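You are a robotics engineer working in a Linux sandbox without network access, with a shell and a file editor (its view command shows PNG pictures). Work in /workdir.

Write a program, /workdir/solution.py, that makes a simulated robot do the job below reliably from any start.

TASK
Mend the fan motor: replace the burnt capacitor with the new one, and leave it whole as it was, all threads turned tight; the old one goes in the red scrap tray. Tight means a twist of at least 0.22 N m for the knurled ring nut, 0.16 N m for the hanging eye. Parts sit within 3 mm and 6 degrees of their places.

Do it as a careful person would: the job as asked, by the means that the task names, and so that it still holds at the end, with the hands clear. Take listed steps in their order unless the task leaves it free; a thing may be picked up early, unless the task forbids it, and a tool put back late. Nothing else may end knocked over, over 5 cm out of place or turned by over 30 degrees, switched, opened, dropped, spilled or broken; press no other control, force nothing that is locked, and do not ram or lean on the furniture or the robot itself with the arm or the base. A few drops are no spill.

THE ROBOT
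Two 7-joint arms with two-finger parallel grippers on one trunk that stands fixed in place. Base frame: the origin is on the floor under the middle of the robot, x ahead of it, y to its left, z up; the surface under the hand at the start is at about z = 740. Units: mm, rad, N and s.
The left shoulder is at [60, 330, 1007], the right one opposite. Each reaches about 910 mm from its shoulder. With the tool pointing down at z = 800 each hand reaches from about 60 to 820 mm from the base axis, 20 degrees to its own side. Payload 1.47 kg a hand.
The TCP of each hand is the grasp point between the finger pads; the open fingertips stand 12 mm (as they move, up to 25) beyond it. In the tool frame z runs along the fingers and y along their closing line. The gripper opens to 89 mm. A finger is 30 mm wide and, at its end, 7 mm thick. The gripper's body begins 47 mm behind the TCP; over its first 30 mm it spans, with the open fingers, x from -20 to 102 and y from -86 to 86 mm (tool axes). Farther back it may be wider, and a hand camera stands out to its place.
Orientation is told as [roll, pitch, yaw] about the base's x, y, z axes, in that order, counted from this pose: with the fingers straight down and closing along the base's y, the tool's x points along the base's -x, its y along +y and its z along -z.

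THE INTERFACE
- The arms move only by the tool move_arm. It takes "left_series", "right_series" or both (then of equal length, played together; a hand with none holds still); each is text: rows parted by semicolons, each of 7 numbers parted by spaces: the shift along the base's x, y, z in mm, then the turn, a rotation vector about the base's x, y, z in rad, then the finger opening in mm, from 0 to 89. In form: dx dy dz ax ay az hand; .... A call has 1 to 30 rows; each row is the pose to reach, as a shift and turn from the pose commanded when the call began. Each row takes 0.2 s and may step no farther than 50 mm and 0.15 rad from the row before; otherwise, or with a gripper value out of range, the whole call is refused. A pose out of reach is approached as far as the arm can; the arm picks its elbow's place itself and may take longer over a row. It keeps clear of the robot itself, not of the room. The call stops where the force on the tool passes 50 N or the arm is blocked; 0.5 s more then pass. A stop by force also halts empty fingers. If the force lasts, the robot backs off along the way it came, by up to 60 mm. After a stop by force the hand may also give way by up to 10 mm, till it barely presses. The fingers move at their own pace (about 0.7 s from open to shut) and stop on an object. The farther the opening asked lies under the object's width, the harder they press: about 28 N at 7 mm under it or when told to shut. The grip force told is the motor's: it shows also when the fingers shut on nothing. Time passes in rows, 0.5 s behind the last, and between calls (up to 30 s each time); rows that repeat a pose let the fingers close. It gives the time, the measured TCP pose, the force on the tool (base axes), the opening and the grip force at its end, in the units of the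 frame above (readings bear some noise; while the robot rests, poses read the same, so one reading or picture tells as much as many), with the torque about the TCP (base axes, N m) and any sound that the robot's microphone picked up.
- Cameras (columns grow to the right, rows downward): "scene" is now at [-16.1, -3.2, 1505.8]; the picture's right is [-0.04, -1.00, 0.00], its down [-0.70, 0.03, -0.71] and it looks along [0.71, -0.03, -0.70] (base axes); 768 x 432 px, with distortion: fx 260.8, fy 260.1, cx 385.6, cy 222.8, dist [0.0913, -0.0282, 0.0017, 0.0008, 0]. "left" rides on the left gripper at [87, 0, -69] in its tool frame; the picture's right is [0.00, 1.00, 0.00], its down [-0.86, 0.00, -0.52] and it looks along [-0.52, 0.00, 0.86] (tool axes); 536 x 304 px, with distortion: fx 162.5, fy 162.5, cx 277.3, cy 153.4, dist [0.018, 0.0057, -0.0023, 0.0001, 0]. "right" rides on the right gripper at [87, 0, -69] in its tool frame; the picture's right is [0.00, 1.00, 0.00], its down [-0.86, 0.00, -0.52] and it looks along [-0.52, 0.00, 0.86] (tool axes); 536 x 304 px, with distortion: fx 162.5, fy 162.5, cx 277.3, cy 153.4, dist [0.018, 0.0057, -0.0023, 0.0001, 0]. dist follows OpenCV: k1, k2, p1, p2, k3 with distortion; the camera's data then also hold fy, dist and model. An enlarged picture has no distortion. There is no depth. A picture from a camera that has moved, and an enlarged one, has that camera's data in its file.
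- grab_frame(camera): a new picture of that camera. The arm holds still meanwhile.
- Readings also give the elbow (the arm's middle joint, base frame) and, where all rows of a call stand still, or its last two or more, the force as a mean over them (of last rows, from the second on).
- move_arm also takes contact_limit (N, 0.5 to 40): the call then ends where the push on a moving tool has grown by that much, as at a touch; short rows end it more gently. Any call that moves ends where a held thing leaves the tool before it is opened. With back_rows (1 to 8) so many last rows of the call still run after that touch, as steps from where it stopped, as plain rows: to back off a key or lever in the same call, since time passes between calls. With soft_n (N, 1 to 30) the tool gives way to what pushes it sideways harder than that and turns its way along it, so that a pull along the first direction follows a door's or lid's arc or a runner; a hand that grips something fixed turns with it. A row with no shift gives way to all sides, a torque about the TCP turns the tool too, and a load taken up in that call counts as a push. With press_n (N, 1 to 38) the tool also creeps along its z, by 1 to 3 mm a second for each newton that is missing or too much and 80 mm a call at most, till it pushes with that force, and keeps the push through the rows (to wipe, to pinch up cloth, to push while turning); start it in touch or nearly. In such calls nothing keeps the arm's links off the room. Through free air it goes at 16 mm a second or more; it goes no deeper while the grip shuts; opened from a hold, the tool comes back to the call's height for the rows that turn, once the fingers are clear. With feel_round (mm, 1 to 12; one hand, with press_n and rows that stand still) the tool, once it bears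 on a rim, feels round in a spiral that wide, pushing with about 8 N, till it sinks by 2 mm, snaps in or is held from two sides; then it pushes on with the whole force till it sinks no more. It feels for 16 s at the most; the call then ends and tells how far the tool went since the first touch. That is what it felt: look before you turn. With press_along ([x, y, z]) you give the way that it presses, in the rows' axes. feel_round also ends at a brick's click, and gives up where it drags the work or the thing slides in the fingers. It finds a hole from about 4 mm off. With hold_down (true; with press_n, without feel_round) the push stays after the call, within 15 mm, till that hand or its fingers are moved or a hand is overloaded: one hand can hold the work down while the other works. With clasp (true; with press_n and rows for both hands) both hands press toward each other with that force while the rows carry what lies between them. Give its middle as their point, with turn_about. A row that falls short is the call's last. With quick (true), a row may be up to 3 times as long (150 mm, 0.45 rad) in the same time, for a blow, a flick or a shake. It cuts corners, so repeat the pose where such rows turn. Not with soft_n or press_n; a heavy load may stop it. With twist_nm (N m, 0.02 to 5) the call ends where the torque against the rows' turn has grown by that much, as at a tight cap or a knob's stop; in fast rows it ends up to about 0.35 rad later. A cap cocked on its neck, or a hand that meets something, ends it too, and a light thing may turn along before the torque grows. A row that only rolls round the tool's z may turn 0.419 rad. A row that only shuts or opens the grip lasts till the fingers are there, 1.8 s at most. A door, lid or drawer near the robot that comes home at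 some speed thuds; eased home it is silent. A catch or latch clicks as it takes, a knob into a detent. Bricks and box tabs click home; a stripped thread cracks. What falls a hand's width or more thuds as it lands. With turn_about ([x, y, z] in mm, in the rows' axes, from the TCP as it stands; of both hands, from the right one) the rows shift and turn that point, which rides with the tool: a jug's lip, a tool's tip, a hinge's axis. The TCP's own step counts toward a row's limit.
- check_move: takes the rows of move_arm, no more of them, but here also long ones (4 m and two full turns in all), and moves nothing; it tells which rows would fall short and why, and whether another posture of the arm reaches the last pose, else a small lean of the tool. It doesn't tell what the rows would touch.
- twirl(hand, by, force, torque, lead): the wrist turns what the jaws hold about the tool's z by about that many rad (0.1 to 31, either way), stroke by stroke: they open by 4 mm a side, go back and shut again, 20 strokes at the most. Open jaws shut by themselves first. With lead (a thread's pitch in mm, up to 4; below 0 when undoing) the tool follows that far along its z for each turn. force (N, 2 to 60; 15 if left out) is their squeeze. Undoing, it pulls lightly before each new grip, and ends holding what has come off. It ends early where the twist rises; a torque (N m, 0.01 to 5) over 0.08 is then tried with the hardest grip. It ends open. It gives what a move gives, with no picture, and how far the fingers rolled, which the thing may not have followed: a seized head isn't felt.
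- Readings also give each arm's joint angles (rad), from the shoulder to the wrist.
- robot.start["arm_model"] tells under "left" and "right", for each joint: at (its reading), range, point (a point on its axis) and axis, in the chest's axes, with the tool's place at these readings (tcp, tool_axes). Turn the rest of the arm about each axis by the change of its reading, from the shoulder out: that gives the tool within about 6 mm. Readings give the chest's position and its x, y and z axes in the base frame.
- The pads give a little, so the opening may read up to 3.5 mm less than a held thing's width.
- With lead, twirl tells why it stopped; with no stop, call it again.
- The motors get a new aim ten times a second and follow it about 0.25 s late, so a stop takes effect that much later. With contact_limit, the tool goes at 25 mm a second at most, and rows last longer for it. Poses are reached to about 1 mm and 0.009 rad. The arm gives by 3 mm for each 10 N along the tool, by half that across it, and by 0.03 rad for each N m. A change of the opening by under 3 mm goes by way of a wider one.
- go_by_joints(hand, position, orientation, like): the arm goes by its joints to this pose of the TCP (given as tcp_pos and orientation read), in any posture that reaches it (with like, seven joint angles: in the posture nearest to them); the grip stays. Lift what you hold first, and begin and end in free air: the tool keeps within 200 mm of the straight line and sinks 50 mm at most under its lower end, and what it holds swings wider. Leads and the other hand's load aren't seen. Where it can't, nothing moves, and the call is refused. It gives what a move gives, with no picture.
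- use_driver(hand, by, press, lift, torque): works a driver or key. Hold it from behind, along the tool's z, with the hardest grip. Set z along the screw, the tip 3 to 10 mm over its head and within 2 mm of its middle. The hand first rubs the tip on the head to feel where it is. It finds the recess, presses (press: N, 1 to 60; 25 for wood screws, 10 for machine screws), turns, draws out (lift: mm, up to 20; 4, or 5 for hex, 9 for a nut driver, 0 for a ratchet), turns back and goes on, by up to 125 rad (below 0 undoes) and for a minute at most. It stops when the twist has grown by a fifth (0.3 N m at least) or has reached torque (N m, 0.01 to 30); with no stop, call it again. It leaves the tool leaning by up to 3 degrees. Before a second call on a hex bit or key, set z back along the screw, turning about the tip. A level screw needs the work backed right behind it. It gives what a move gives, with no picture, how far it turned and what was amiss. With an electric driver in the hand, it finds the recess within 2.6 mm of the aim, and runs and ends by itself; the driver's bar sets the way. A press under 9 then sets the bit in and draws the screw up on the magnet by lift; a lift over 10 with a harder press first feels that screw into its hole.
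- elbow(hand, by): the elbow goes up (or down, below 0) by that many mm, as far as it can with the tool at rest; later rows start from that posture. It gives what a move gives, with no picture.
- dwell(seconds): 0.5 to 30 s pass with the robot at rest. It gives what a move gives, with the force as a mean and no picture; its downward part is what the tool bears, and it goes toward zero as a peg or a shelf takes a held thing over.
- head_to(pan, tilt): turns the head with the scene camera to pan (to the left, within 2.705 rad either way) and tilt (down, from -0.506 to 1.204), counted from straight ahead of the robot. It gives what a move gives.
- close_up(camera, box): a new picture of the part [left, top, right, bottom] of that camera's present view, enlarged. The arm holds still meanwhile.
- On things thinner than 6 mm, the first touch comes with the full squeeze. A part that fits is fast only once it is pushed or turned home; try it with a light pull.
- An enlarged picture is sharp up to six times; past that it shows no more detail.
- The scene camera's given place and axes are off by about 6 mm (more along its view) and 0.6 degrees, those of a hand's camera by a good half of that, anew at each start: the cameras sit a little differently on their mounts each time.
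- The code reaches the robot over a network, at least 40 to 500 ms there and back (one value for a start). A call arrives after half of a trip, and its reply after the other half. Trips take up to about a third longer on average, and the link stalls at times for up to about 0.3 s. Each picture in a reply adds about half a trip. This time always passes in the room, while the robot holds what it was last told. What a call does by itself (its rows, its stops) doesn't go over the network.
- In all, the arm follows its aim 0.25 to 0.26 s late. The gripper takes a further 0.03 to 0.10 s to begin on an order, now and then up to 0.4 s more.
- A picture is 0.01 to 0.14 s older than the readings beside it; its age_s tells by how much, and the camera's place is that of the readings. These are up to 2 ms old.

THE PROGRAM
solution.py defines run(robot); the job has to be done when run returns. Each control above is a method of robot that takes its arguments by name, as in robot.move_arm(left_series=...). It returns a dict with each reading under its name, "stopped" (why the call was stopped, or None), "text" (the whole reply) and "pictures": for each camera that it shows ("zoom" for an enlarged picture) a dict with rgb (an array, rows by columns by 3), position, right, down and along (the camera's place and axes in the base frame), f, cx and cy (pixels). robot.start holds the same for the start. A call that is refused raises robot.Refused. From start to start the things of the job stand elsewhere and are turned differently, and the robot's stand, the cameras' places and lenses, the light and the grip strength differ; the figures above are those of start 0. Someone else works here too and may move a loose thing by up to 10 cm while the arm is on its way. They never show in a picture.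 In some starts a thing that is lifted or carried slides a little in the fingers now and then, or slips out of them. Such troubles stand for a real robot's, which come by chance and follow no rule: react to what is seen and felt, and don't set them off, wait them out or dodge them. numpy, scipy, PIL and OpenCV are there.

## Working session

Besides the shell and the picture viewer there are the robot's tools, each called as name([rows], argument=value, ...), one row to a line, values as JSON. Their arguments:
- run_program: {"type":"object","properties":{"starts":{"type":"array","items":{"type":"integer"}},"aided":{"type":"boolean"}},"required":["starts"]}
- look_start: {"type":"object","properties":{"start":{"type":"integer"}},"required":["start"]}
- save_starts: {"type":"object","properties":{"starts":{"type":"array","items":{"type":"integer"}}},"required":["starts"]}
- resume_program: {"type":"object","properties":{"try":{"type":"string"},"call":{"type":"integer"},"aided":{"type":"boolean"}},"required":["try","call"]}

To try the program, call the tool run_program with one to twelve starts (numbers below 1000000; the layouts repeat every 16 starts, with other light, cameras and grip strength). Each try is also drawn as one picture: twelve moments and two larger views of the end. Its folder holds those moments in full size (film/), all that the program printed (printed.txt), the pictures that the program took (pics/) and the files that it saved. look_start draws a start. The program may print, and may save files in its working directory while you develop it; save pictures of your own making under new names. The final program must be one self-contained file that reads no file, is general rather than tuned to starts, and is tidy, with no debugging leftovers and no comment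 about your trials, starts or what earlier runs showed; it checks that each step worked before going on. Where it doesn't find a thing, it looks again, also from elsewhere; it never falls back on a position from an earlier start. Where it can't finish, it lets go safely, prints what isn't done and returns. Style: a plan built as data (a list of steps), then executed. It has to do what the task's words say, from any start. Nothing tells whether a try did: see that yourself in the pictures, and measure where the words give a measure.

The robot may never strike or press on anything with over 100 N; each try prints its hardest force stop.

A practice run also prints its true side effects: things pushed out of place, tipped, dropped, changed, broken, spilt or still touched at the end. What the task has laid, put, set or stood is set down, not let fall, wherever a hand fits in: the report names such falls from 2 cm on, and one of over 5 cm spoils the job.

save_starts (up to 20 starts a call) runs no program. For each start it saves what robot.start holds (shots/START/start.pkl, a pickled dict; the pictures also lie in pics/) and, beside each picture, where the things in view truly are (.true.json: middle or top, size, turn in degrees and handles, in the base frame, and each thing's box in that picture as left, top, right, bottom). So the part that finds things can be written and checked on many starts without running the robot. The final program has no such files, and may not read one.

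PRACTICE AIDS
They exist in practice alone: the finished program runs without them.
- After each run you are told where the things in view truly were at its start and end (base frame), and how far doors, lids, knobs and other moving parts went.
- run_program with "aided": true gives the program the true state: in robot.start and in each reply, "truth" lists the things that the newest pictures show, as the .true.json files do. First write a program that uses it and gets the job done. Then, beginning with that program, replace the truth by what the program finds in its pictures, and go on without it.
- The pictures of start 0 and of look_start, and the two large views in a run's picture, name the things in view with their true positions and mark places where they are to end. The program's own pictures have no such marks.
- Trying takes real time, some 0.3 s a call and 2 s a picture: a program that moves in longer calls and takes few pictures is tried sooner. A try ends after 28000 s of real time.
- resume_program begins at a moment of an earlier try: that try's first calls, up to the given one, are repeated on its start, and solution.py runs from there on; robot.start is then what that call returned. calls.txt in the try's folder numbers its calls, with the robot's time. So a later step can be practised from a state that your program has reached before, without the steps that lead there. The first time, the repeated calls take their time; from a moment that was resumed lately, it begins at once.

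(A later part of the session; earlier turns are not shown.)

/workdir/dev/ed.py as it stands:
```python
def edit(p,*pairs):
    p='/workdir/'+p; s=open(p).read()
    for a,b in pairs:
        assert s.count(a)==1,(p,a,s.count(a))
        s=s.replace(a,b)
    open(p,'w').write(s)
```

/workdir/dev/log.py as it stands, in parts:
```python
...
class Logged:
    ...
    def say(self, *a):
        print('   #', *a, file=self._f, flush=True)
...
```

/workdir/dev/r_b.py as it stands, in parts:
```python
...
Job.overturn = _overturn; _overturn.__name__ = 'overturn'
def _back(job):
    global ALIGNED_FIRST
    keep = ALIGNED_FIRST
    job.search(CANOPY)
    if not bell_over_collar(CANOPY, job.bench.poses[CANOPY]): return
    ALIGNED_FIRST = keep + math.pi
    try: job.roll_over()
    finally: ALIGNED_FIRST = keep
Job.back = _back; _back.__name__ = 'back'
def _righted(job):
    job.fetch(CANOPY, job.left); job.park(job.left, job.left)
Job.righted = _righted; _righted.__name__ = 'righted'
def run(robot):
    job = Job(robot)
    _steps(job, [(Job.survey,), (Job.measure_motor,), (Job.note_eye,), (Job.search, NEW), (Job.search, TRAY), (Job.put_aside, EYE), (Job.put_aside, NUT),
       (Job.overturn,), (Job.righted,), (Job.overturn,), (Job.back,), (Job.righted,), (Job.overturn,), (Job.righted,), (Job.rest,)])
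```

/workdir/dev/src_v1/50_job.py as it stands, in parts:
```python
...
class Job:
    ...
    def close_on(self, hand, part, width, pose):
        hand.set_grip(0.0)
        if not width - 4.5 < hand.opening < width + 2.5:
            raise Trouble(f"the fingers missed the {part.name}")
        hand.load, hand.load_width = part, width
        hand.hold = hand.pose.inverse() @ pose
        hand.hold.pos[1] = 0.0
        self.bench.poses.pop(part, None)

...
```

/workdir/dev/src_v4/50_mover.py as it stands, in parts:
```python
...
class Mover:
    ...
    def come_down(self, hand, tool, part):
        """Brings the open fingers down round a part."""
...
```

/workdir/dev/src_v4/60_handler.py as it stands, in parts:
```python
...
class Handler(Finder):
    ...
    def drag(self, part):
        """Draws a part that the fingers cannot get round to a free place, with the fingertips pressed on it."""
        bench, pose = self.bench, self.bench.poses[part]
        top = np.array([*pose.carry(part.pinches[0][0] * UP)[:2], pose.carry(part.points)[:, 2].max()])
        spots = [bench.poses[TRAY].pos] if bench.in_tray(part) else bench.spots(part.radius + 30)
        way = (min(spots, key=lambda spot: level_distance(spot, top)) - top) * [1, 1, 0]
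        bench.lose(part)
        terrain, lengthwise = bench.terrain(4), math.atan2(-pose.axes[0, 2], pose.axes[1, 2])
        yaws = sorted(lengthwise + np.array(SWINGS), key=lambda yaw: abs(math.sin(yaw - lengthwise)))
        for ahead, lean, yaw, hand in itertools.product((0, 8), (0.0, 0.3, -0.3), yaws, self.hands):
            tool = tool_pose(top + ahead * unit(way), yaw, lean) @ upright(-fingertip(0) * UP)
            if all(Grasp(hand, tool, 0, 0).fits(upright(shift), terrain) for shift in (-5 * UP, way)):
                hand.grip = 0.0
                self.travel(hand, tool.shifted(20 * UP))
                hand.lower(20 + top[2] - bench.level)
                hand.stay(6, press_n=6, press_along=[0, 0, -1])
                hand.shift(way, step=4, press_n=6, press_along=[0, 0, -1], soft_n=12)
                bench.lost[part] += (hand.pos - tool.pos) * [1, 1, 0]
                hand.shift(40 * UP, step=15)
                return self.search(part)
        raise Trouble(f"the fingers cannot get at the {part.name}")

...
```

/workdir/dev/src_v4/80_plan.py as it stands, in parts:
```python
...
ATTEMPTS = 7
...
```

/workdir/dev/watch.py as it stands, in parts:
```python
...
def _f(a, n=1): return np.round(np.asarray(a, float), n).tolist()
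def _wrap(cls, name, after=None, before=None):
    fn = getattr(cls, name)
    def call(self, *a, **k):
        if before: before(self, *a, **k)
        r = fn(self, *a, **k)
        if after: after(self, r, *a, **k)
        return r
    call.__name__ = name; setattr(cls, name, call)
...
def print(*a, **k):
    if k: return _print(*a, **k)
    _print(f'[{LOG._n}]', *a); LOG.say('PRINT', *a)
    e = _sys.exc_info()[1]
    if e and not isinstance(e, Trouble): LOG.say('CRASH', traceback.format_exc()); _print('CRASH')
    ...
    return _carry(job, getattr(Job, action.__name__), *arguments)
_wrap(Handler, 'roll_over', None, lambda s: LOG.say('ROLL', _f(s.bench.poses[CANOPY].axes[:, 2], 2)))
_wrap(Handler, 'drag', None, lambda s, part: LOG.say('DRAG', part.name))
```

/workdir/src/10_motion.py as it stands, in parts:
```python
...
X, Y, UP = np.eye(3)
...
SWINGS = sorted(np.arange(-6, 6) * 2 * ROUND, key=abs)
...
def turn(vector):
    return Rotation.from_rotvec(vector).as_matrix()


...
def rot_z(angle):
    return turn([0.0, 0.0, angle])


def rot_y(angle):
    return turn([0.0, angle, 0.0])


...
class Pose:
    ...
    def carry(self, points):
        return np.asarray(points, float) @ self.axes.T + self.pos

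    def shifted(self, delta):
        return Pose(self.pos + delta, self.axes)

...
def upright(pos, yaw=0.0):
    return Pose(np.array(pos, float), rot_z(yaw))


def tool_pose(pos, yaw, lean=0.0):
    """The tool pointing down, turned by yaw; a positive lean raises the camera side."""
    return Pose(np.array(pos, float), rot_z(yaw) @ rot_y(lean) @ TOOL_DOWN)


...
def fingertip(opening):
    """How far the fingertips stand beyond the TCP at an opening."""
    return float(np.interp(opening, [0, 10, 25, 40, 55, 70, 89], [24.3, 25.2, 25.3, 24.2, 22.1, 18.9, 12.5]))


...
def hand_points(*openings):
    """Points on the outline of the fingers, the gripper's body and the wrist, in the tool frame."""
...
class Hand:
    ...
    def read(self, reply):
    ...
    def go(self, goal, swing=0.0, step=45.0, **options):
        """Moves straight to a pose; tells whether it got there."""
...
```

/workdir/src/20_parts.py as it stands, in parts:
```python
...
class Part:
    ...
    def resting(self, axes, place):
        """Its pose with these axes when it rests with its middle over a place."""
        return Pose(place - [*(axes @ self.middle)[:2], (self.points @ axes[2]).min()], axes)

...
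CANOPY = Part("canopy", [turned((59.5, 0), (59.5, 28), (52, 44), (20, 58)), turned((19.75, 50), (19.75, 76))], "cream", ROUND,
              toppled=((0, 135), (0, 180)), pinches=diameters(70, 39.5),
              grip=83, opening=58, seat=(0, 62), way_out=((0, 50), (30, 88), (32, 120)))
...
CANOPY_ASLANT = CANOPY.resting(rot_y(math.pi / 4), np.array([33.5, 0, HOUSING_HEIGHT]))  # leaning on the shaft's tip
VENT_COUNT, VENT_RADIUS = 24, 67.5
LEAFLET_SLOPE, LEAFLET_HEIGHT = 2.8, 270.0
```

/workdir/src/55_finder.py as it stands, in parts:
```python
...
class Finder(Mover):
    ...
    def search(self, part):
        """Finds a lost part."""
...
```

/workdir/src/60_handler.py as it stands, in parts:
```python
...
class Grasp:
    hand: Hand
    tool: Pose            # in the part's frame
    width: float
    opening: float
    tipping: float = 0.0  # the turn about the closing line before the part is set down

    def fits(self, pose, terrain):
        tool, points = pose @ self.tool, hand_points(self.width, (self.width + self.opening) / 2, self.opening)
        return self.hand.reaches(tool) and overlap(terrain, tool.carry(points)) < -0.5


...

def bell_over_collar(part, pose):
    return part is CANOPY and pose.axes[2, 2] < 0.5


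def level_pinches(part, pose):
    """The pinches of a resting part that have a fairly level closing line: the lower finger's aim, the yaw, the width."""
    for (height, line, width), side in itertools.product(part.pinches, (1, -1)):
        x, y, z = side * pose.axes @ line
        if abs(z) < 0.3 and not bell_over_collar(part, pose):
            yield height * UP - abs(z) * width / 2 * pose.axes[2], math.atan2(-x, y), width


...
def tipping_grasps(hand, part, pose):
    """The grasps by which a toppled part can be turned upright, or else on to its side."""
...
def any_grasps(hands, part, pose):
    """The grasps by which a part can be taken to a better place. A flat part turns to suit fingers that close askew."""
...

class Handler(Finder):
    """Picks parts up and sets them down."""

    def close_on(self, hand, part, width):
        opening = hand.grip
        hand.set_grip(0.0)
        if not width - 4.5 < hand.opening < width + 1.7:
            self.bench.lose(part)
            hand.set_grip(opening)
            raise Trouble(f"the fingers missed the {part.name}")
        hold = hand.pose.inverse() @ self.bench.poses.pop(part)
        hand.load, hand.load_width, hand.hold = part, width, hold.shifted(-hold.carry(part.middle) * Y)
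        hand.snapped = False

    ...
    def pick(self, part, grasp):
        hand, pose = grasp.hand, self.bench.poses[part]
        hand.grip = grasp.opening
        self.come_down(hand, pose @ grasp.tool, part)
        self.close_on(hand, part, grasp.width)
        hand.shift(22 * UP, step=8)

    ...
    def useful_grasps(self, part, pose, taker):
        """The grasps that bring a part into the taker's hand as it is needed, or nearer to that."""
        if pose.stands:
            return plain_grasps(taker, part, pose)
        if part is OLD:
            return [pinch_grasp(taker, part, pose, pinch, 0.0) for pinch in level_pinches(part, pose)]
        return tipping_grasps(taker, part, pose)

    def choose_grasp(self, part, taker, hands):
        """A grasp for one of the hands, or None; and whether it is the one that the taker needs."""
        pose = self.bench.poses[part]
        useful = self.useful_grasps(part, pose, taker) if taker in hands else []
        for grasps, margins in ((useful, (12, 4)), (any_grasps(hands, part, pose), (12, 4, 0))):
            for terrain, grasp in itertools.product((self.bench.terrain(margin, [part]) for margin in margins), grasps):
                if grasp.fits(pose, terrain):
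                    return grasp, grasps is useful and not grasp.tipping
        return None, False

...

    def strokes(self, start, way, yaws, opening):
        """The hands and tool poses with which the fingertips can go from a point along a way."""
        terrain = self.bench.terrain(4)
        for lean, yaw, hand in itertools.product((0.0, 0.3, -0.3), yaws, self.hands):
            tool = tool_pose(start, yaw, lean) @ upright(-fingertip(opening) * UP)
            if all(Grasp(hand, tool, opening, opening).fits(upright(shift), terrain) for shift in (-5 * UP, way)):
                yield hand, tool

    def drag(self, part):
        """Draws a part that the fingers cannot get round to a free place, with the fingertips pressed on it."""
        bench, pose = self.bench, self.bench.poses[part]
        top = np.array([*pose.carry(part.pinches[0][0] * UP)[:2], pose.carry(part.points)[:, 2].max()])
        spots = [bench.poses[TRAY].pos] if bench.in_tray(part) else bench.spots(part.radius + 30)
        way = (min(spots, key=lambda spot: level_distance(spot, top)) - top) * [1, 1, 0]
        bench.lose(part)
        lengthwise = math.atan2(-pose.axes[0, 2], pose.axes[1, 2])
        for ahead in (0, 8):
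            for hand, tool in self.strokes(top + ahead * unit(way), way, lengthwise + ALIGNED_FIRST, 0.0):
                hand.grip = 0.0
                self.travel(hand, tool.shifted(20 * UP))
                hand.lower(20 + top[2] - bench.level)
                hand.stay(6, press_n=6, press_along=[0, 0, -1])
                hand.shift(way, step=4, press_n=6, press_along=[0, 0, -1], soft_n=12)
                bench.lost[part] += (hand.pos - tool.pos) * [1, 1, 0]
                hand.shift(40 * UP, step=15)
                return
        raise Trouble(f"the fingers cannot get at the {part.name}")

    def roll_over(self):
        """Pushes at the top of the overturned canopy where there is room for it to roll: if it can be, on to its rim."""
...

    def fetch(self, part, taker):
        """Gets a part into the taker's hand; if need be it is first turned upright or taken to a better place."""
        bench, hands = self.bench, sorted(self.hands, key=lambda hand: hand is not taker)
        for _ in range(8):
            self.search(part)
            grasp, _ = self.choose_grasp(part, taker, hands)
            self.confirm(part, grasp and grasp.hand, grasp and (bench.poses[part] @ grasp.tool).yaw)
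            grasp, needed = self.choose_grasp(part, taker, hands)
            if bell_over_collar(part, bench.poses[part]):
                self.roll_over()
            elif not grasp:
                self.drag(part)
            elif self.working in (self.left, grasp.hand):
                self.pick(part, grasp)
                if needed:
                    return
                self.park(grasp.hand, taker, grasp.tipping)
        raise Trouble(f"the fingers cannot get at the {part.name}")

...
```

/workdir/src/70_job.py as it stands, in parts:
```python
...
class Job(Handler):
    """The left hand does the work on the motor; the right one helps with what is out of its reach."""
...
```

View /tmp/a.png

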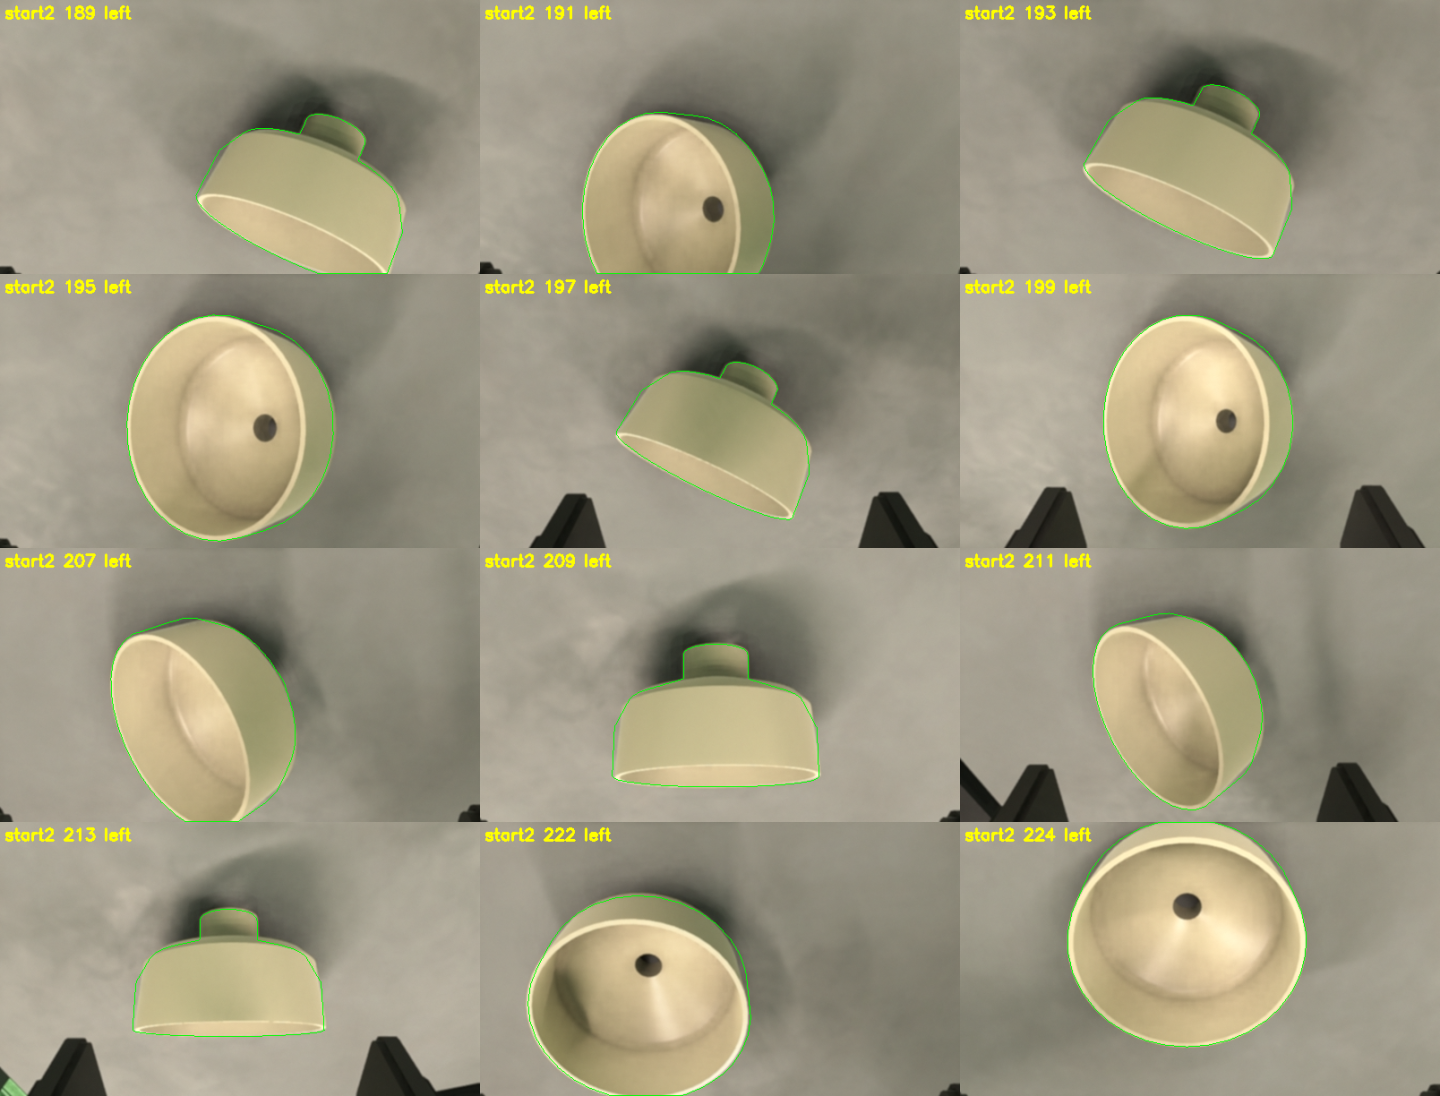

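```bash
cd /workdir && cp dev/src_v4/40_bench.py src/40_bench.py && cp dev/src_v4/10_motion.py src/10_motion.py && python3 - <<'E'
exec(open('/workdir/dev/ed.py').read())
s=open('src/60_handler.py').read(); o=open('dev/src_v4/60_handler.py').read()
s=s[:s.index("    def strokes(")]+o[o.index("    def drag("):o.index("    def fetch(")]+s[s.index("    def fetch("):]
open('src/60_handler.py','w').write(s)
edit('src/60_handler.py',
 ("""                return self.search(part)
""","""                return
"""),
 ("""            if bell_over_collar(part, bench.poses[part]):
                self.roll_over()
            elif not grasp:""","""            if not grasp:"""),
 ("""def bell_over_collar(part, pose):
    return part is CANOPY and pose.axes[2, 2] < 0.5


""",""),
 (" and not bell_over_collar(part, pose):",":"),
 ("""    tipping: float = 0.0  # the turn about the closing line before the part is set down
""","""    tipping: float = 0.0  # the turn about the closing line before the part is set down
    run_in: float = 0.0   # the last of the way, on which the fingers go in lengthwise
"""),
 ("""class Handler(Finder):""",'''def is_overturned(part, pose):
    return part is CANOPY and pose.axes[2, 2] < 0.3


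def tilt_of(pose):
    """How far a part is tilted, and toward which of its own sides."""
    x, y, z = pose.axes[2]
    return math.atan2(math.hypot(x, y), z), math.atan2(-y, -x)


def collar_grasp(hand, pose):
    """The grasp from under its bell by which the canopy, lying on its side, is tipped till it sinks on to its rim."""
    tilt, yaw = tilt_of(pose)
    tool = tool_pose(74 * UP, yaw, -1.5) @ upright((3 - fingertip(CANOPY.width)) * UP)
    return Grasp(hand, tool, CANOPY.width, 70, 0.65 - tilt, 45)


def rim_grasps(hands, pose):
    """The grasps by which the overturned canopy is laid on its side in a better place."""
    tilt, yaw = tilt_of(pose)
    for hand, swing, side in itertools.product(hands, SWINGS if tilt > 2.9 else [0.0], (-58, 58)):
        tool = tool_pose(13 * UP, yaw + swing, 0.4 - math.pi) @ upright([0, side, -fingertip(RIM)])
        yield Grasp(hand, tool, RIM, 36, CANOPY_ON_SIDE - tilt)


class Handler(Finder):'''),
 ("""        hand.load, hand.load_width, hand.hold = part, width, hold.shifted(-hold.carry(part.middle) * Y)
""","""        hand.load, hand.load_width = part, width
        hand.hold = hold if width == RIM else hold.shifted(-hold.carry(part.middle) * Y)
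"""),
 ("""        hand, pose = grasp.hand, self.bench.poses[part]
        hand.grip = grasp.opening
        self.come_down(hand, pose @ grasp.tool, part)
""","""        hand, tool = grasp.hand, self.bench.poses[part] @ grasp.tool
        hand.grip = grasp.opening
        self.come_down(hand, tool @ upright(-grasp.run_in * UP), part)
        if grasp.run_in:
            hand.go(tool, step=3, contact_limit=8)
"""),
 ("""        return tipping_grasps(taker, part, pose)
""","""        return [collar_grasp(taker, pose)] if is_overturned(part, pose) else tipping_grasps(taker, part, pose)
"""),
 ("""        for grasps, margins in ((useful, (12, 4)), (any_grasps(hands, part, pose), (12, 4, 0))):""",
  """        others = rim_grasps(hands, pose) if is_overturned(part, pose) else any_grasps(hands, part, pose)
        for grasps, margins in ((useful, (12, 4)), (others, (12, 4, 0))):"""))
edit('src/20_parts.py',
 ("""VENT_COUNT, VENT""","""CANOPY_ON_SIDE, RIM = math.radians(135), 3.5  # its tilt when it lies, and the thickness of its rim
VENT_COUNT, VENT"""))
edit('dev/watch.py',("""_wrap(Handler, 'roll_over', None, lambda s: LOG.say('ROLL', _f(s.bench.poses[CANOPY].axes[:, 2], 2)))\n""",""))
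s=open('dev/r_b.py').read()
s=s[:s.index("def _back")]+s[s.index("def _righted"):]
s=s.replace(" (Job.back,),","").replace("def run(robot):\n","def run(robot):\n    global ATTEMPTS; ATTEMPTS = 2\n")
open('dev/r_b.py','w').write(s)
E
cat > /tmp/t.py <<'E'
exec(open('/workdir/dev/ds.py').read())
for t in (135,180):
    pose=CANOPY.resting(rot_z(0.3)@rot_y(math.radians(t))@rot_z(1.0),np.zeros(3))
    gs=[collar_grasp(None,pose)]+list(rim_grasps([None],pose))[:2]
    for g in gs:
        tool=pose@g.tool; pts=tool.carry(hand_points(g.width,g.opening))
        after=turn(g.tipping*tool.axes[:,1])
        print(t,np.round(tool.pos),'z',np.round(tool.axes[:,2],2),'x',np.round(tool.axes[:,0],2),'y',np.round(tool.axes[:,1],2),'low',pts[:,2].min().round(1),'tilt after',np.degrees(np.arccos((after@pose.axes)[2,2])).round(),'tool z after',np.round(after@tool.axes[:,2],2))
        loc=g.tool.carry(hand_points(g.width,g.opening)); r=np.hypot(loc[:,0],loc[:,1]); inside=(r<np.interp(loc[:,2],[0,28,44,58,58.1,76],[59.5,59.5,55,20,19.7,19.7]))&(loc[:,2]>0)&(loc[:,2]<76)
        print('   inside',inside.sum(), np.round(np.c_[r,loc[:,2]][inside][:6]).tolist())
E
python3 /tmp/t.py; ./build.sh dev/watch.py dev/resume.py dev/r_b.py dev/log.py
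```

```text
135 [40. 12. 29.] z [-0.72 -0.22 -0.66] x [-0.63 -0.19  0.76] y [-0.3   0.96  0.  ] low 2.3 tilt after 37.0 tool z after [ 0.72  0.22 -0.66]
   inside 0 []
135 [ -9. -63.  81.] z [ 0.36  0.11 -0.93] x [-0.89 -0.27 -0.38] y [-0.3   0.96  0.  ] low 53.0 tilt after 135.0 tool z after [ 0.36  0.11 -0.93]
   inside 18 [[58.0, 19.0], [50.0, 19.0], [44.0, 2.0], [56.0, 15.0], [48.0, 15.0], [56.0, 11.0]]
135 [-43.  47.  81.] z [ 0.36  0.11 -0.93] x [-0.89 -0.27 -0.38] y [-0.3   0.96  0.  ] low 53.0 tilt after 135.0 tool z after [ 0.36  0.11 -0.93]
   inside 18 [[58.0, 19.0], [50.0, 19.0], [44.0, 2.0], [56.0, 15.0], [48.0, 15.0], [56.0, 11.0]]
180 [20.  6.  0.] z [-0.95 -0.29  0.07] x [0.07 0.02 1.  ] y [-0.3   0.96 -0.  ] low -79.0 tilt after 37.0 tool z after [ 0.72  0.22 -0.66]
   inside 0 []
180 [ 26. -53.  86.] z [-0.37 -0.12 -0.92] x [-0.88 -0.27  0.39] y [-0.3   0.96 -0.  ] low 57.2 tilt after 135.0 tool z after [ 0.36  0.11 -0.93]
   inside 18 [[58.0, 19.0], [50.0, 19.0], [44.0, 2.0], [56.0, 15.0], [48.0, 15.0], [56.0, 11.0]]
180 [-8. 58. 86.] z [-0.37 -0.12 -0.92] x [-0.88 -0.27  0.39] y [-0.3   0.96 -0.  ] low 57.2 tilt after 135.0 tool z after [ 0.36  0.11 -0.93]
   inside 18 [[58.0, 19.0], [50.0, 19.0], [44.0, 2.0], [56.0, 15.0], [48.0, 15.0], [56.0, 11.0]]
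1843 solution.py
```

run_program(starts=[0,1,2,3], aided=true)

```text
start 0: the program ran to its end; ended at 403 s after 218 calls; force stops 0; side effects: none; picture: runs/042_start0/film.png
truly, at the start (base frame, mm): canopy middle [700.0, 150.0, 840.0], turned -90.0 degrees; new capacitor middle [556.0, 76.0, 754.0], turned -96.0 degrees; knurled ring nut middle [700.0, 150.0, 884.0], turned -90.0 degrees; hanging eye middle [700.0, 150.0, 920.0], turned -90.0 degrees; fan scrap tray top [730.0, -210.0, 744.0], turned -90.0 degrees
truly, at the end (base frame, mm): canopy middle [565.0, 375.0, 778.0], turned -105.0 degrees; new capacitor middle [556.0, 76.0, 754.0], turned -96.0 degrees; retaining clip middle [669.0, 150.0, 822.0], turned -90.0 degrees; knurled ring nut middle [643.0, 342.0, 746.0], turned 117.0 degrees; hanging eye middle [517.0, 184.0, 766.0], turned -71.0 degrees; burnt capacitor middle [669.0, 150.0, 820.0], turned -90.0 degrees; fan scrap tray top [730.0, -210.0, 744.0], turned -90.0 degrees
[200] Trouble: the fingers missed the canopy.
[218] Trouble: the canopy slipped out of the fingers.
[218] FAILED

start 1: the program ran to its end; ended at 392 s after 213 calls; force stops 0; side effects: fan canopy is still touched; picture: runs/042_start1/film.png
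truly, at the start (base frame, mm): canopy middle [600.0, 150.0, 840.0], turned -90.0 degrees; new capacitor middle [496.0, -126.0, 754.0], turned -133.0 degrees; knurled ring nut middle [600.0, 150.0, 884.0], turned -90.0 degrees; hanging eye middle [600.0, 150.0, 920.0], turned -90.0 degrees; fan scrap tray top [642.0, -92.0, 744.0], turned 92.0 degrees
truly, at the end (base frame, mm): canopy middle [362.0, 454.0, 781.0], turned 78.0 degrees; new capacitor middle [496.0, -126.0, 754.0], turned -133.0 degrees; retaining clip middle [569.0, 150.0, 822.0], turned -90.0 degrees; knurled ring nut middle [421.0, 41.0, 746.0], turned 55.0 degrees; hanging eye middle [405.0, 151.0, 766.0], turned -104.0 degrees; burnt capacitor middle [569.0, 150.0, 820.0], turned -90.0 degrees; fan scrap tray top [642.0, -92.0, 744.0], turned 92.0 degrees
[195] Trouble: the fingers missed the canopy.
[213] Trouble: the fingers missed the canopy.
[213] FAILED

start 2: the program ran to its end; ended at 538 s after 276 calls; force stops 0; side effects: none; picture: runs/042_start2/film.png
truly, at the start (base frame, mm): canopy middle [600.0, 50.0, 840.0], turned -90.0 degrees; new capacitor middle [685.0, -113.0, 754.0], turned -58.0 degrees; knurled ring nut middle [600.0, 50.0, 884.0], turned -90.0 degrees; hanging eye middle [600.0, 50.0, 920.0], turned -90.0 degrees; fan scrap tray top [501.0, -200.0, 744.0], turned 177.0 degrees
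truly, at the end (base frame, mm): canopy middle [392.0, 495.0, 781.0], turned -55.0 degrees; new capacitor middle [685.0, -113.0, 754.0], turned -58.0 degrees; retaining clip middle [569.0, 50.0, 822.0], turned -90.0 degrees; knurled ring nut middle [646.0, 251.0, 746.0], turned 118.0 degrees; hanging eye middle [405.0, 59.0, 766.0], turned -115.0 degrees; burnt capacitor middle [569.0, 50.0, 820.0], turned -90.0 degrees; fan scrap tray top [501.0, -200.0, 744.0], turned 177.0 degrees
[260] Trouble: the fingers missed the canopy.
[276] Trouble: the fingers missed the canopy.
[276] FAILED

start 3: the program ran to its end; ended at 407 s after 215 calls; force stops 0; side effects: none; picture: runs/042_start3/film.png
truly, at the start (base frame, mm): canopy middle [700.0, 100.0, 840.0], turned -90.0 degrees; new capacitor middle [590.0, -130.0, 754.0], turned -142.0 degrees; knurled ring nut middle [700.0, 100.0, 884.0], turned -90.0 degrees; hanging eye middle [700.0, 100.0, 920.0], turned -90.0 degrees; fan scrap tray top [730.0, -260.0, 744.0], turned -90.0 degrees
truly, at the end (base frame, mm): canopy middle [544.0, 499.0, 778.0], turned -124.0 degrees; new capacitor middle [590.0, -130.0, 754.0], turned -142.0 degrees; retaining clip middle [669.0, 100.0, 822.0], turned -90.0 degrees; knurled ring nut middle [676.0, 296.0, 746.0], turned 83.0 degrees; hanging eye middle [502.0, 103.0, 766.0], turned -76.0 degrees; burnt capacitor middle [669.0, 100.0, 820.0], turned -90.0 degrees; fan scrap tray top [730.0, -260.0, 744.0], turned -90.0 degrees
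[200] Trouble: the fingers missed the canopy.
[215] Trouble: the fingers missed the canopy.
[215] FAILED
```

```bash
cd /workdir && for s in 0 1 2 3; do grep "FIT canopy\|PICK can\|SET can\|DRAG\|===== [or]\|PRINT" runs/042_start$s/log.txt | sed 's/levels.*score/s/; s/ERR.*true//; s/cpu.*//; s/, /,/g; s/FIT canopy . views \[[^]]*\]//; s/   # //' | cut -c1-110 | awk '{k=$1 $2 $(NF-2)} k!=p||$1!="tilt"{print} {p=k}' | head -36; echo; done
```

```text
===== overturn
 tilt 135 s 0.95 o 0.51 f 0.92 GOOD  tilt 180 at [525.0,428.0,778.0] 
 tilt 180 s 1.84 o 0.76 f 0.96 GOOD  tilt 180 at [525.0,428.0,778.0] 
===== righted
 tilt 180 s 1.95 o 0.80 f 0.95 GOOD  tilt 180 at [525.0,428.0,778.0] 
PICK canopy left tool [-11.0,-57.7,-9.7] lean 0.40 width 3.5 tipping -0.79
PRINT Trouble: the fingers missed the canopy.
 tilt 180 s 1.61 o 0.68 f 0.95 GOOD  tilt 180 at [529.0,427.0,778.0] 
PICK canopy left tool [-0.2,-58.8,-9.7] lean 0.40 width 3.5 tipping -0.79
PRINT Trouble: the canopy slipped out of the fingers.
PRINT FAILED

===== overturn
 tilt 135 s 1.40 o 0.82 f 0.88 GOOD  tilt 135 at [368.0,433.0,781.0] 
===== righted
 tilt 135 s 1.61 o 0.78 f 0.86 GOOD  tilt 135 at [368.0,433.0,781.0] 
PICK canopy left tool [-9.7,-58.0,-9.7] lean 0.39 width 3.5 tipping 0.00
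PRINT Trouble: the fingers missed the canopy.
 tilt 180 s 1.04 o 0.43 f 0.84 GOOD  tilt 135 at [365.0,447.0,781.0] 
 tilt 135 s 1.42 o 0.64 f 0.95 GOOD  tilt 135 at [365.0,447.0,781.0] 
PICK canopy left tool [-1.7,58.8,-9.7] lean 0.39 width 3.5 tipping 0.00
PRINT Trouble: the fingers missed the canopy.
PRINT FAILED

===== overturn
 tilt 135 s 1.81 o 0.84 f 0.97 GOOD  tilt 134 at [539.0,543.0,781.0] 
===== righted
 tilt 135 s 1.93 o 0.80 f 0.97 GOOD  tilt 134 at [539.0,543.0,781.0] 
PICK canopy left tool [-21.2,0.5,75.5] lean 0.86 width 39.5 tipping -1.71
SET canopy [551.2,523.0,776.1] yaw -0.97
 tilt 0 s 1.10 o 0.79 f 0.87 GOOD  tilt 0 at [545.0,525.0,778.0] 
PICK canopy left tool [0.0,0.0,83.0] lean 0.00 width 39.5 tipping 0.00
SET canopy [548.0,520.0,740.3] yaw -0.97
===== overturn
 tilt 0 s 1.29 o 0.75 f 0.88 GOOD  tilt 0 at [550.0,521.0,778.0] 
PICK canopy left tool [0.0,0.0,83.0] lean 0.00 width 39.5 tipping 0.00
 tilt 135 s 0.70 o 0.60 f 0.75 GOOD  tilt 135 at [400.0,489.0,781.0] 
===== righted
 tilt 135 s 1.61 o 0.87 f 0.81 GOOD  tilt 135 at [400.0,489.0,781.0] 
PICK canopy left tool [-9.7,-58.0,-9.7] lean 0.39 width 3.5 tipping 0.00
PRINT Trouble: the fingers missed the canopy.
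 tilt 135 s 1.58 o 0.82 f 0.86 GOOD  tilt 134 at [395.0,493.0,781.0] 
PICK canopy left tool [-9.8,-58.0,-9.7] lean 0.39 width 3.5 tipping 0.00
PRINT Trouble: the fingers missed the canopy.
PRINT FAILED

===== overturn
 tilt 135 s 0.89 o 0.42 f 0.94 GOOD  tilt 180 at [536.0,500.0,778.0] 
 tilt 180 s 1.83 o 0.74 f 0.95 GOOD  tilt 180 at [536.0,500.0,778.0] 
===== righted
 tilt 180 s 1.76 o 0.68 f 0.96 GOOD  tilt 180 at [536.0,500.0,778.0] 
PICK canopy left tool [-20.7,-55.0,-9.7] lean 0.40 width 3.5 tipping -0.79
PRINT Trouble: the fingers missed the canopy.
 tilt 180 s 1.54 o 0.62 f 0.95 GOOD  tilt 180 at [540.0,500.0,778.0] 
PICK canopy left tool [2.3,-58.7,-9.7] lean 0.40 width 3.5 tipping -0.79
PRINT Trouble: the fingers missed the canopy.
PRINT FAILED
```

```bash
cd /workdir && for s in 0 1 2 3; do grep -A14 "width 3.5" runs/042_start$s/log.txt | grep -B1 -A1 "\[1: 0 0 0 0 0 0 0\]" | sed 's/ j=\[[^]]*\]//; s/, /,/g' | cut -c1-170; done;  grep -A12 "PRINT Trouble: the fingers missed" runs/042_start0/log.txt | tail -1;  tail -12 runs/042_start0/log.txt | sed 's/ j=\[[^]]*\]//; s/, /,/g' | cut -c1-220
```

```text
198 t=368.7 l [1: 0.112 0.641 1.16 0 -0 -0.0002 36] p=[568.0,387.7,826.0] o=[0.0,0.4,0.654] F=[-1.1,0.2,-0.7] T=[0.0,-0.01,0.0] op=36.4 j7=-2.83  
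199 t=369.9 l [1: 0 0 0 0 0 0 0] p=[568.0,387.8,826.2] o=[0.003,0.398,0.655] F=[-0.8,0.8,1.4] T=[0.07,0.01,-0.01] op=6.4 j7=-2.83  
200 t=371.2 l [1: 0 0 0 0 0 0 36] p=[568.0,387.8,826.2] o=[0.003,0.398,0.655] F=[0.6,-0.5,-0.2] T=[0.03,0.0,-0.02] op=35.9 j7=-2.83  
--
215 t=399.1 l [1: -0.0497 0.513 0.281 -0.0017 -0.0016 -0.0013 36] p=[562.3,378.5,825.4] o=[-0.005,0.4,0.415] F=[0.1,1.0,0.2] T=[0.0,-0.04,0.0] op=35.9 j7=-3.02  
216 t=400.3 l [1: 0 0 0 0 0 0 0] p=[562.3,378.2,825.7] o=[-0.005,0.398,0.415] F=[-0.8,-0.5,0.6] T=[-0.04,-0.01,0.0] op=0.0 j7=-3.02  
217 t=401.6 l [3: 0 0 22 0 0 0 0] p=[561.6,379.1,847.8] o=[-0.005,0.398,0.415] F=[-0.6,0.1,0.8] T=[-0.02,-0.03,-0.03] op=0.0 j7=-3.01  
193 t=347.5 l [1: -0.704 0.96 -0.564 0.0009 0.001 0.0004 36] p=[401.5,486.6,822.3] o=[0.001,-0.384,3.009] F=[-0.4,0.6,0.4] T=[-0.02,-0.02,-0.01] op=36.0 j7=-0.30  
194 t=348.7 l [1: 0 0 0 0 0 0 0] p=[401.5,486.6,822.1] o=[0.0,-0.384,3.009] F=[0.7,0.0,-0.2] T=[0.03,-0.01,0.0] op=6.5 j7=-0.30  
195 t=349.9 l [1: 0 0 0 0 0 0 36] p=[401.5,486.6,822.2] o=[0.0,-0.384,3.009] F=[0.3,0.1,-0.7] T=[0.0,0.0,0.01] op=35.9 j7=-0.30  
--
211 t=389.8 l [16: 0.386 -0.471 -77.8 -0.0038 0.0011 0.0011 36]{'contact_limit': 8} p=[386.9,506.9,821.5] o=[-0.003,-0.386,-3.056] F=[-0.6,-0.4,0.2] T=[0.0,-0.02,0.01] op
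212 t=391.0 l [1: 0 0 0 0 0 0 0] p=[386.8,507.0,821.2] o=[0.003,-0.386,-3.058] F=[0.5,-0.1,-0.5] T=[0.05,-0.02,-0.03] op=6.8 j7=-0.18  
213 t=392.2 l [1: 0 0 0 0 0 0 36] p=[386.8,507.0,821.3] o=[0.003,-0.384,-3.058] F=[-0.2,-0.4,-0.7] T=[0.01,0.0,0.0] op=36.0 j7=-0.18  
258 t=502.7 l [1: -0.785 0.441 -0.324 -0.0003 0.0011 -0.0045 36] p=[411.2,551.3,822.1] o=[0.0,-0.384,-2.894] F=[-0.5,-0.4,-0.3] T=[-0.02,-0.01,-0.02] op=35.7 j7=0.01  
259 t=504.0 l [1: 0 0 0 0 0 0 0] p=[411.1,551.3,822.2] o=[0.002,-0.386,-2.894] F=[-0.2,-0.3,1.0] T=[-0.02,0.05,0.01] op=5.7 j7=0.01  
260 t=505.3 l [1: 0 0 0 0 0 0 36] p=[411.1,551.3,822.2] o=[0.002,-0.386,-2.894] F=[0.0,-0.4,0.0] T=[0.04,-0.04,0.01] op=36.0 j7=0.01  
--
274 t=534.9 l [1: 0.155 0.254 -0.644 0.0016 -0.0001 0.0001 36] p=[408.0,554.6,821.4] o=[-0.007,-0.384,-2.92] F=[-0.6,-0.2,1.3] T=[0.01,0.01,0.02] op=35.5 j7=-0.05  
275 t=536.3 l [1: 0 0 0 0 0 0 0] p=[409.0,554.8,821.4] o=[-0.009,-0.384,-2.92] F=[-0.5,-0.3,0.7] T=[0.05,-0.03,0.01] op=6.1 j7=-0.04  
276 t=537.4 l [1: 0 0 0 0 0 0 36] p=[409.0,554.8,821.5] o=[-0.009,-0.384,-2.92] F=[-0.7,0.5,0.2] T=[0.01,0.02,-0.01] op=36.1 j7=-0.04  
198 t=375.5 l [1: -0.385 0.452 0.0574 -0 -0 -0.0021 36] p=[578.3,459.4,826.4] o=[0.0,0.4,0.628] F=[-1.0,0.2,-0.3] T=[-0.03,-0.01,-0.03] op=36.0 j7=-2.88  
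199 t=376.8 l [1: 0 0 0 0 0 0 0] p=[578.4,459.6,826.9] o=[0.005,0.398,0.63] F=[-0.3,0.5,1.4] T=[0.12,0.07,0.02] op=6.8 j7=-2.88  
200 t=377.8 l [1: 0 0 0 0 0 0 36] p=[578.4,459.2,826.7] o=[0.0,0.396,0.628] F=[-1.0,0.0,0.6] T=[-0.01,0.02,0.0] op=35.7 j7=-2.88  
--
213 t=404.2 l [1: 0.844 0.062 0.297 -0.003 0.0012 0.0017 36] p=[573.3,451.5,826.0] o=[0.002,0.397,0.438] F=[0.8,-0.4,-0.1] T=[-0.02,-0.02,0.0] op=35.5 j7=-3.03  
214 t=405.4 l [1: 0 0 0 0 0 0 0] p=[573.4,451.7,826.0] o=[-0.005,0.4,0.434] F=[0.1,-0.7,0.1] T=[0.01,-0.01,0.01] op=6.2 j7=-3.04  
215 t=406.6 l [1: 0 0 0 0 0 0 36] p=[573.4,451.7,825.9] o=[-0.002,0.407,0.436] F=[0.0,0.2,-0.4] T=[0.0,-0.04,0.01] op=35.8 j7=-3.03  
   # PICK canopy left tool [-0.2, -58.8, -9.7] lean 0.40 width 3.5 tipping -0.79
   # PICK canopy left tool [-0.2,-58.8,-9.7] lean 0.40 width 3.5 tipping -0.79
210 t=393.5 l [4: 56.4 -32.9 -37 -0.188 0.354 -0.152 36] p=[564.2,378.8,865.4] o=[0.003,0.401,0.426] F=[0.6,0.7,0.6] T=[-0.04,-0.01,0.02] op=35.9 j7=-3.00  
211 t=394.3 l [1: -2.13 -0.287 -0.576 -0.0017 -0.0016 -0.0013 36] p=[562.1,378.0,865.2] o=[0.003,0.401,0.426] F=[0.2,-0.5,-0.2] T=[0.0,0.02,0.0] op=35.9 j7=-3.00  
212 t=396.6 l [8: -0.562 0.441 -39.2 -0.0021 -0.002 -0.0016 36]{'contact_limit': 8} p=[560.4,379.1,825.5] o=[0.003,0.401,0.426] F=[0.4,0.6,0.8] T=[-0.04,0.04,-0.02] op=35.9 j7=-3.01  
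213 t=397.4 l [1: 0.91 -0.527 0.361 -0.0017 -0.0016 -0.0013 36] p=[559.9,379.0,825.6] o=[0.003,0.401,0.426] F=[-1.0,0.1,-0.2] T=[0.01,0.02,0.03] op=35.9 j7=-3.01  
214 t=398.2 l [1: 1.31 -0.447 0.281 -0.0017 -0.0016 -0.0013 36] p=[561.6,377.8,825.6] o=[0.003,0.401,0.426] F=[-0.6,1.0,-0.9] T=[0.01,-0.01,0.03] op=35.9 j7=-3.01  
215 t=399.1 l [1: -0.0497 0.513 0.281 -0.0017 -0.0016 -0.0013 36] p=[562.3,378.5,825.4] o=[-0.005,0.4,0.415] F=[0.1,1.0,0.2] T=[0.0,-0.04,0.0] op=35.9 j7=-3.02  
216 t=400.3 l [1: 0 0 0 0 0 0 0] p=[562.3,378.2,825.7] o=[-0.005,0.398,0.415] F=[-0.8,-0.5,0.6] T=[-0.04,-0.01,0.0] op=0.0 j7=-3.02  
217 t=401.6 l [3: 0 0 22 0 0 0 0] p=[561.6,379.1,847.8] o=[-0.005,0.398,0.415] F=[-0.6,0.1,0.8] T=[-0.02,-0.03,-0.03] op=0.0 j7=-3.01  
218 t=402.8 l [1: 0 0 0 0 0 0 15.5] p=[561.4,379.1,847.9] o=[-0.005,0.398,0.415] F=[0.9,0.5,0.1] T=[0.0,0.01,0.0] op=14.6 j7=-3.01  
   # PRINT Trouble: the canopy slipped out of the fingers.
   # PRINT FAILED
```

```bash
cd /workdir && python3 - <<'E'
exec(open('/workdir/dev/ed.py').read())
edit('src/20_parts.py',("math.radians(135), 3.5  # its tilt when it lies, and the thickness of its rim","math.radians(135), 5.8  # its tilt when it lies; the opening of fingers shut on its rim"))
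edit('src/60_handler.py',("""hold.shifted(-hold.carry(part.middle) * Y)
""","""hold.shifted(-hold.carry(part.middle) * Y)  # the fingers centre it
"""))
E
./build.sh dev/watch.py dev/resume.py dev/r_b.py dev/log.py
```

```text
1843 solution.py
```

run_program(starts=[0,1,2,3,4,5], aided=true)

```text
start 0: the program ran to its end; ended at 749 s after 391 calls; force stops 0; side effects: none; picture: runs/043_start0/film.png
truly, at the start (base frame, mm): canopy middle [700.0, 150.0, 840.0], turned -90.0 degrees; new capacitor middle [556.0, 76.0, 754.0], turned -96.0 degrees; knurled ring nut middle [700.0, 150.0, 884.0], turned -90.0 degrees; hanging eye middle [700.0, 150.0, 920.0], turned -90.0 degrees; fan scrap tray top [730.0, -210.0, 744.0], turned -90.0 degrees
truly, at the end (base frame, mm): canopy middle [503.0, 360.0, 778.0], turned 150.0 degrees; new capacitor middle [556.0, 76.0, 754.0], turned -96.0 degrees; retaining clip middle [669.0, 150.0, 822.0], turned -90.0 degrees; knurled ring nut middle [675.0, 360.0, 746.0], turned 116.0 degrees; hanging eye middle [514.0, 181.0, 766.0], turned -71.0 degrees; burnt capacitor middle [669.0, 150.0, 820.0], turned -90.0 degrees; fan scrap tray top [730.0, -210.0, 744.0], turned -90.0 degrees
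[250] Trouble: the canopy slipped out of the fingers.

start 1: the program ran to its end; ended at 449 s after 248 calls; force stops 0; side effects: fan canopy is still touched; picture: runs/043_start1/film.png
truly, at the start (base frame, mm): canopy middle [600.0, 150.0, 840.0], turned -90.0 degrees; new capacitor middle [496.0, -126.0, 754.0], turned -133.0 degrees; knurled ring nut middle [600.0, 150.0, 884.0], turned -90.0 degrees; hanging eye middle [600.0, 150.0, 920.0], turned -90.0 degrees; fan scrap tray top [642.0, -92.0, 744.0], turned 92.0 degrees
truly, at the end (base frame, mm): canopy middle [330.0, 8.0, 842.0], turned -91.0 degrees; new capacitor middle [496.0, -126.0, 754.0], turned -133.0 degrees; retaining clip middle [569.0, 150.0, 822.0], turned -90.0 degrees; knurled ring nut middle [420.0, 39.0, 746.0], turned 56.0 degrees; hanging eye middle [405.0, 153.0, 766.0], turned -103.0 degrees; burnt capacitor middle [569.0, 150.0, 820.0], turned -90.0 degrees; fan scrap tray top [642.0, -92.0, 744.0], turned 92.0 degrees; red scrap tray middle [642.0, -92.0, 755.0], turned 92.0 degrees
[243] Trouble: the left hand did not get to its goal.
[248] Trouble: the left hand did not get to its goal.
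[248] FAILED

start 2: the program ran to its end; ended at 792 s after 394 calls; force stops 0; side effects: none; picture: runs/043_start2/film.png
truly, at the start (base frame, mm): canopy middle [600.0, 50.0, 840.0], turned -90.0 degrees; new capacitor middle [685.0, -113.0, 754.0], turned -58.0 degrees; knurled ring nut middle [600.0, 50.0, 884.0], turned -90.0 degrees; hanging eye middle [600.0, 50.0, 920.0], turned -90.0 degrees; fan scrap tray top [501.0, -200.0, 744.0], turned 177.0 degrees
truly, at the end (base frame, mm): canopy middle [532.0, 422.0, 778.0], turned 12.0 degrees; new capacitor middle [685.0, -113.0, 754.0], turned -58.0 degrees; retaining clip middle [569.0, 50.0, 822.0], turned -90.0 degrees; knurled ring nut middle [548.0, 248.0, 746.0], turned 118.0 degrees; hanging eye middle [403.0, 56.0, 766.0], turned -114.0 degrees; burnt capacitor middle [569.0, 50.0, 820.0], turned -90.0 degrees; fan scrap tray top [501.0, -200.0, 744.0], turned 177.0 degrees
[229] Trouble: the fingers missed the canopy.

start 3: the program ran to its end; ended at 728 s after 367 calls; force stops 0; side effects: none; picture: runs/043_start3/film.png
truly, at the start (base frame, mm): canopy middle [700.0, 100.0, 840.0], turned -90.0 degrees; new capacitor middle [590.0, -130.0, 754.0], turned -142.0 degrees; knurled ring nut middle [700.0, 100.0, 884.0], turned -90.0 degrees; hanging eye middle [700.0, 100.0, 920.0], turned -90.0 degrees; fan scrap tray top [730.0, -260.0, 744.0], turned -90.0 degrees
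truly, at the end (base frame, mm): canopy middle [517.0, 425.0, 778.0], turned 173.0 degrees; new capacitor middle [590.0, -130.0, 754.0], turned -142.0 degrees; retaining clip middle [669.0, 100.0, 822.0], turned -90.0 degrees; knurled ring nut middle [675.0, 296.0, 746.0], turned 113.0 degrees; hanging eye middle [501.0, 103.0, 766.0], turned -105.0 degrees; burnt capacitor middle [669.0, 100.0, 820.0], turned -90.0 degrees; fan scrap tray top [730.0, -260.0, 744.0], turned -90.0 degrees

start 4: the program ran to its end; ended at 826 s after 405 calls; force stops 1, the hardest at 50 N; side effects: none; picture: runs/043_start4/film.png
truly, at the start (base frame, mm): canopy middle [600.0, 250.0, 840.0], turned -90.0 degrees; new capacitor middle [600.0, 50.0, 754.0], turned 164.0 degrees; knurled ring nut middle [600.0, 250.0, 884.0], turned -90.0 degrees; hanging eye middle [600.0, 250.0, 920.0], turned -90.0 degrees; fan scrap tray top [560.0, -54.0, 744.0], turned -180.0 degrees
truly, at the end (base frame, mm): canopy middle [374.0, -25.0, 778.0], turned 85.0 degrees; new capacitor middle [600.0, 50.0, 754.0], turned 164.0 degrees; retaining clip middle [569.0, 250.0, 822.0], turned -90.0 degrees; knurled ring nut middle [548.0, 441.0, 746.0], turned 113.0 degrees; hanging eye middle [403.0, 248.0, 766.0], turned -62.0 degrees; burnt capacitor middle [569.0, 250.0, 820.0], turned -90.0 degrees; fan scrap tray top [560.0, -54.0, 744.0], turned -180.0 degrees
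[228] Trouble: the canopy slipped out of the fingers.
[365] Trouble: the canopy slipped out of the fingers.

start 5: the program ran to its end; ended at 328 s after 186 calls; force stops 0; side effects: fan canopy is still touched; picture: runs/043_start5/film.png
truly, at the start (base frame, mm): canopy middle [600.0, 200.0, 840.0], turned -90.0 degrees; new capacitor middle [480.0, 43.0, 754.0], turned 42.0 degrees; knurled ring nut middle [600.0, 200.0, 884.0], turned -90.0 degrees; hanging eye middle [600.0, 200.0, 920.0], turned -90.0 degrees; fan scrap tray top [630.0, -160.0, 744.0], turned -90.0 degrees
truly, at the end (base frame, mm): canopy middle [508.0, 531.0, 795.0], turned -141.0 degrees; new capacitor middle [480.0, 43.0, 754.0], turned 42.0 degrees; retaining clip middle [569.0, 200.0, 822.0], turned -90.0 degrees; knurled ring nut middle [421.0, 296.0, 746.0], turned 93.0 degrees; hanging eye middle [404.0, 198.0, 766.0], turned -98.0 degrees; burnt capacitor middle [569.0, 200.0, 820.0], turned -90.0 degrees; fan scrap tray top [630.0, -160.0, 744.0], turned -90.0 degrees; leaflet middle [867.0, 310.0, 873.0], turned -97.0 degrees
[167] Trouble: the canopy slipped out of the fingers.
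[186] Trouble: the canopy slipped out of the fingers.
[186] FAILED
```

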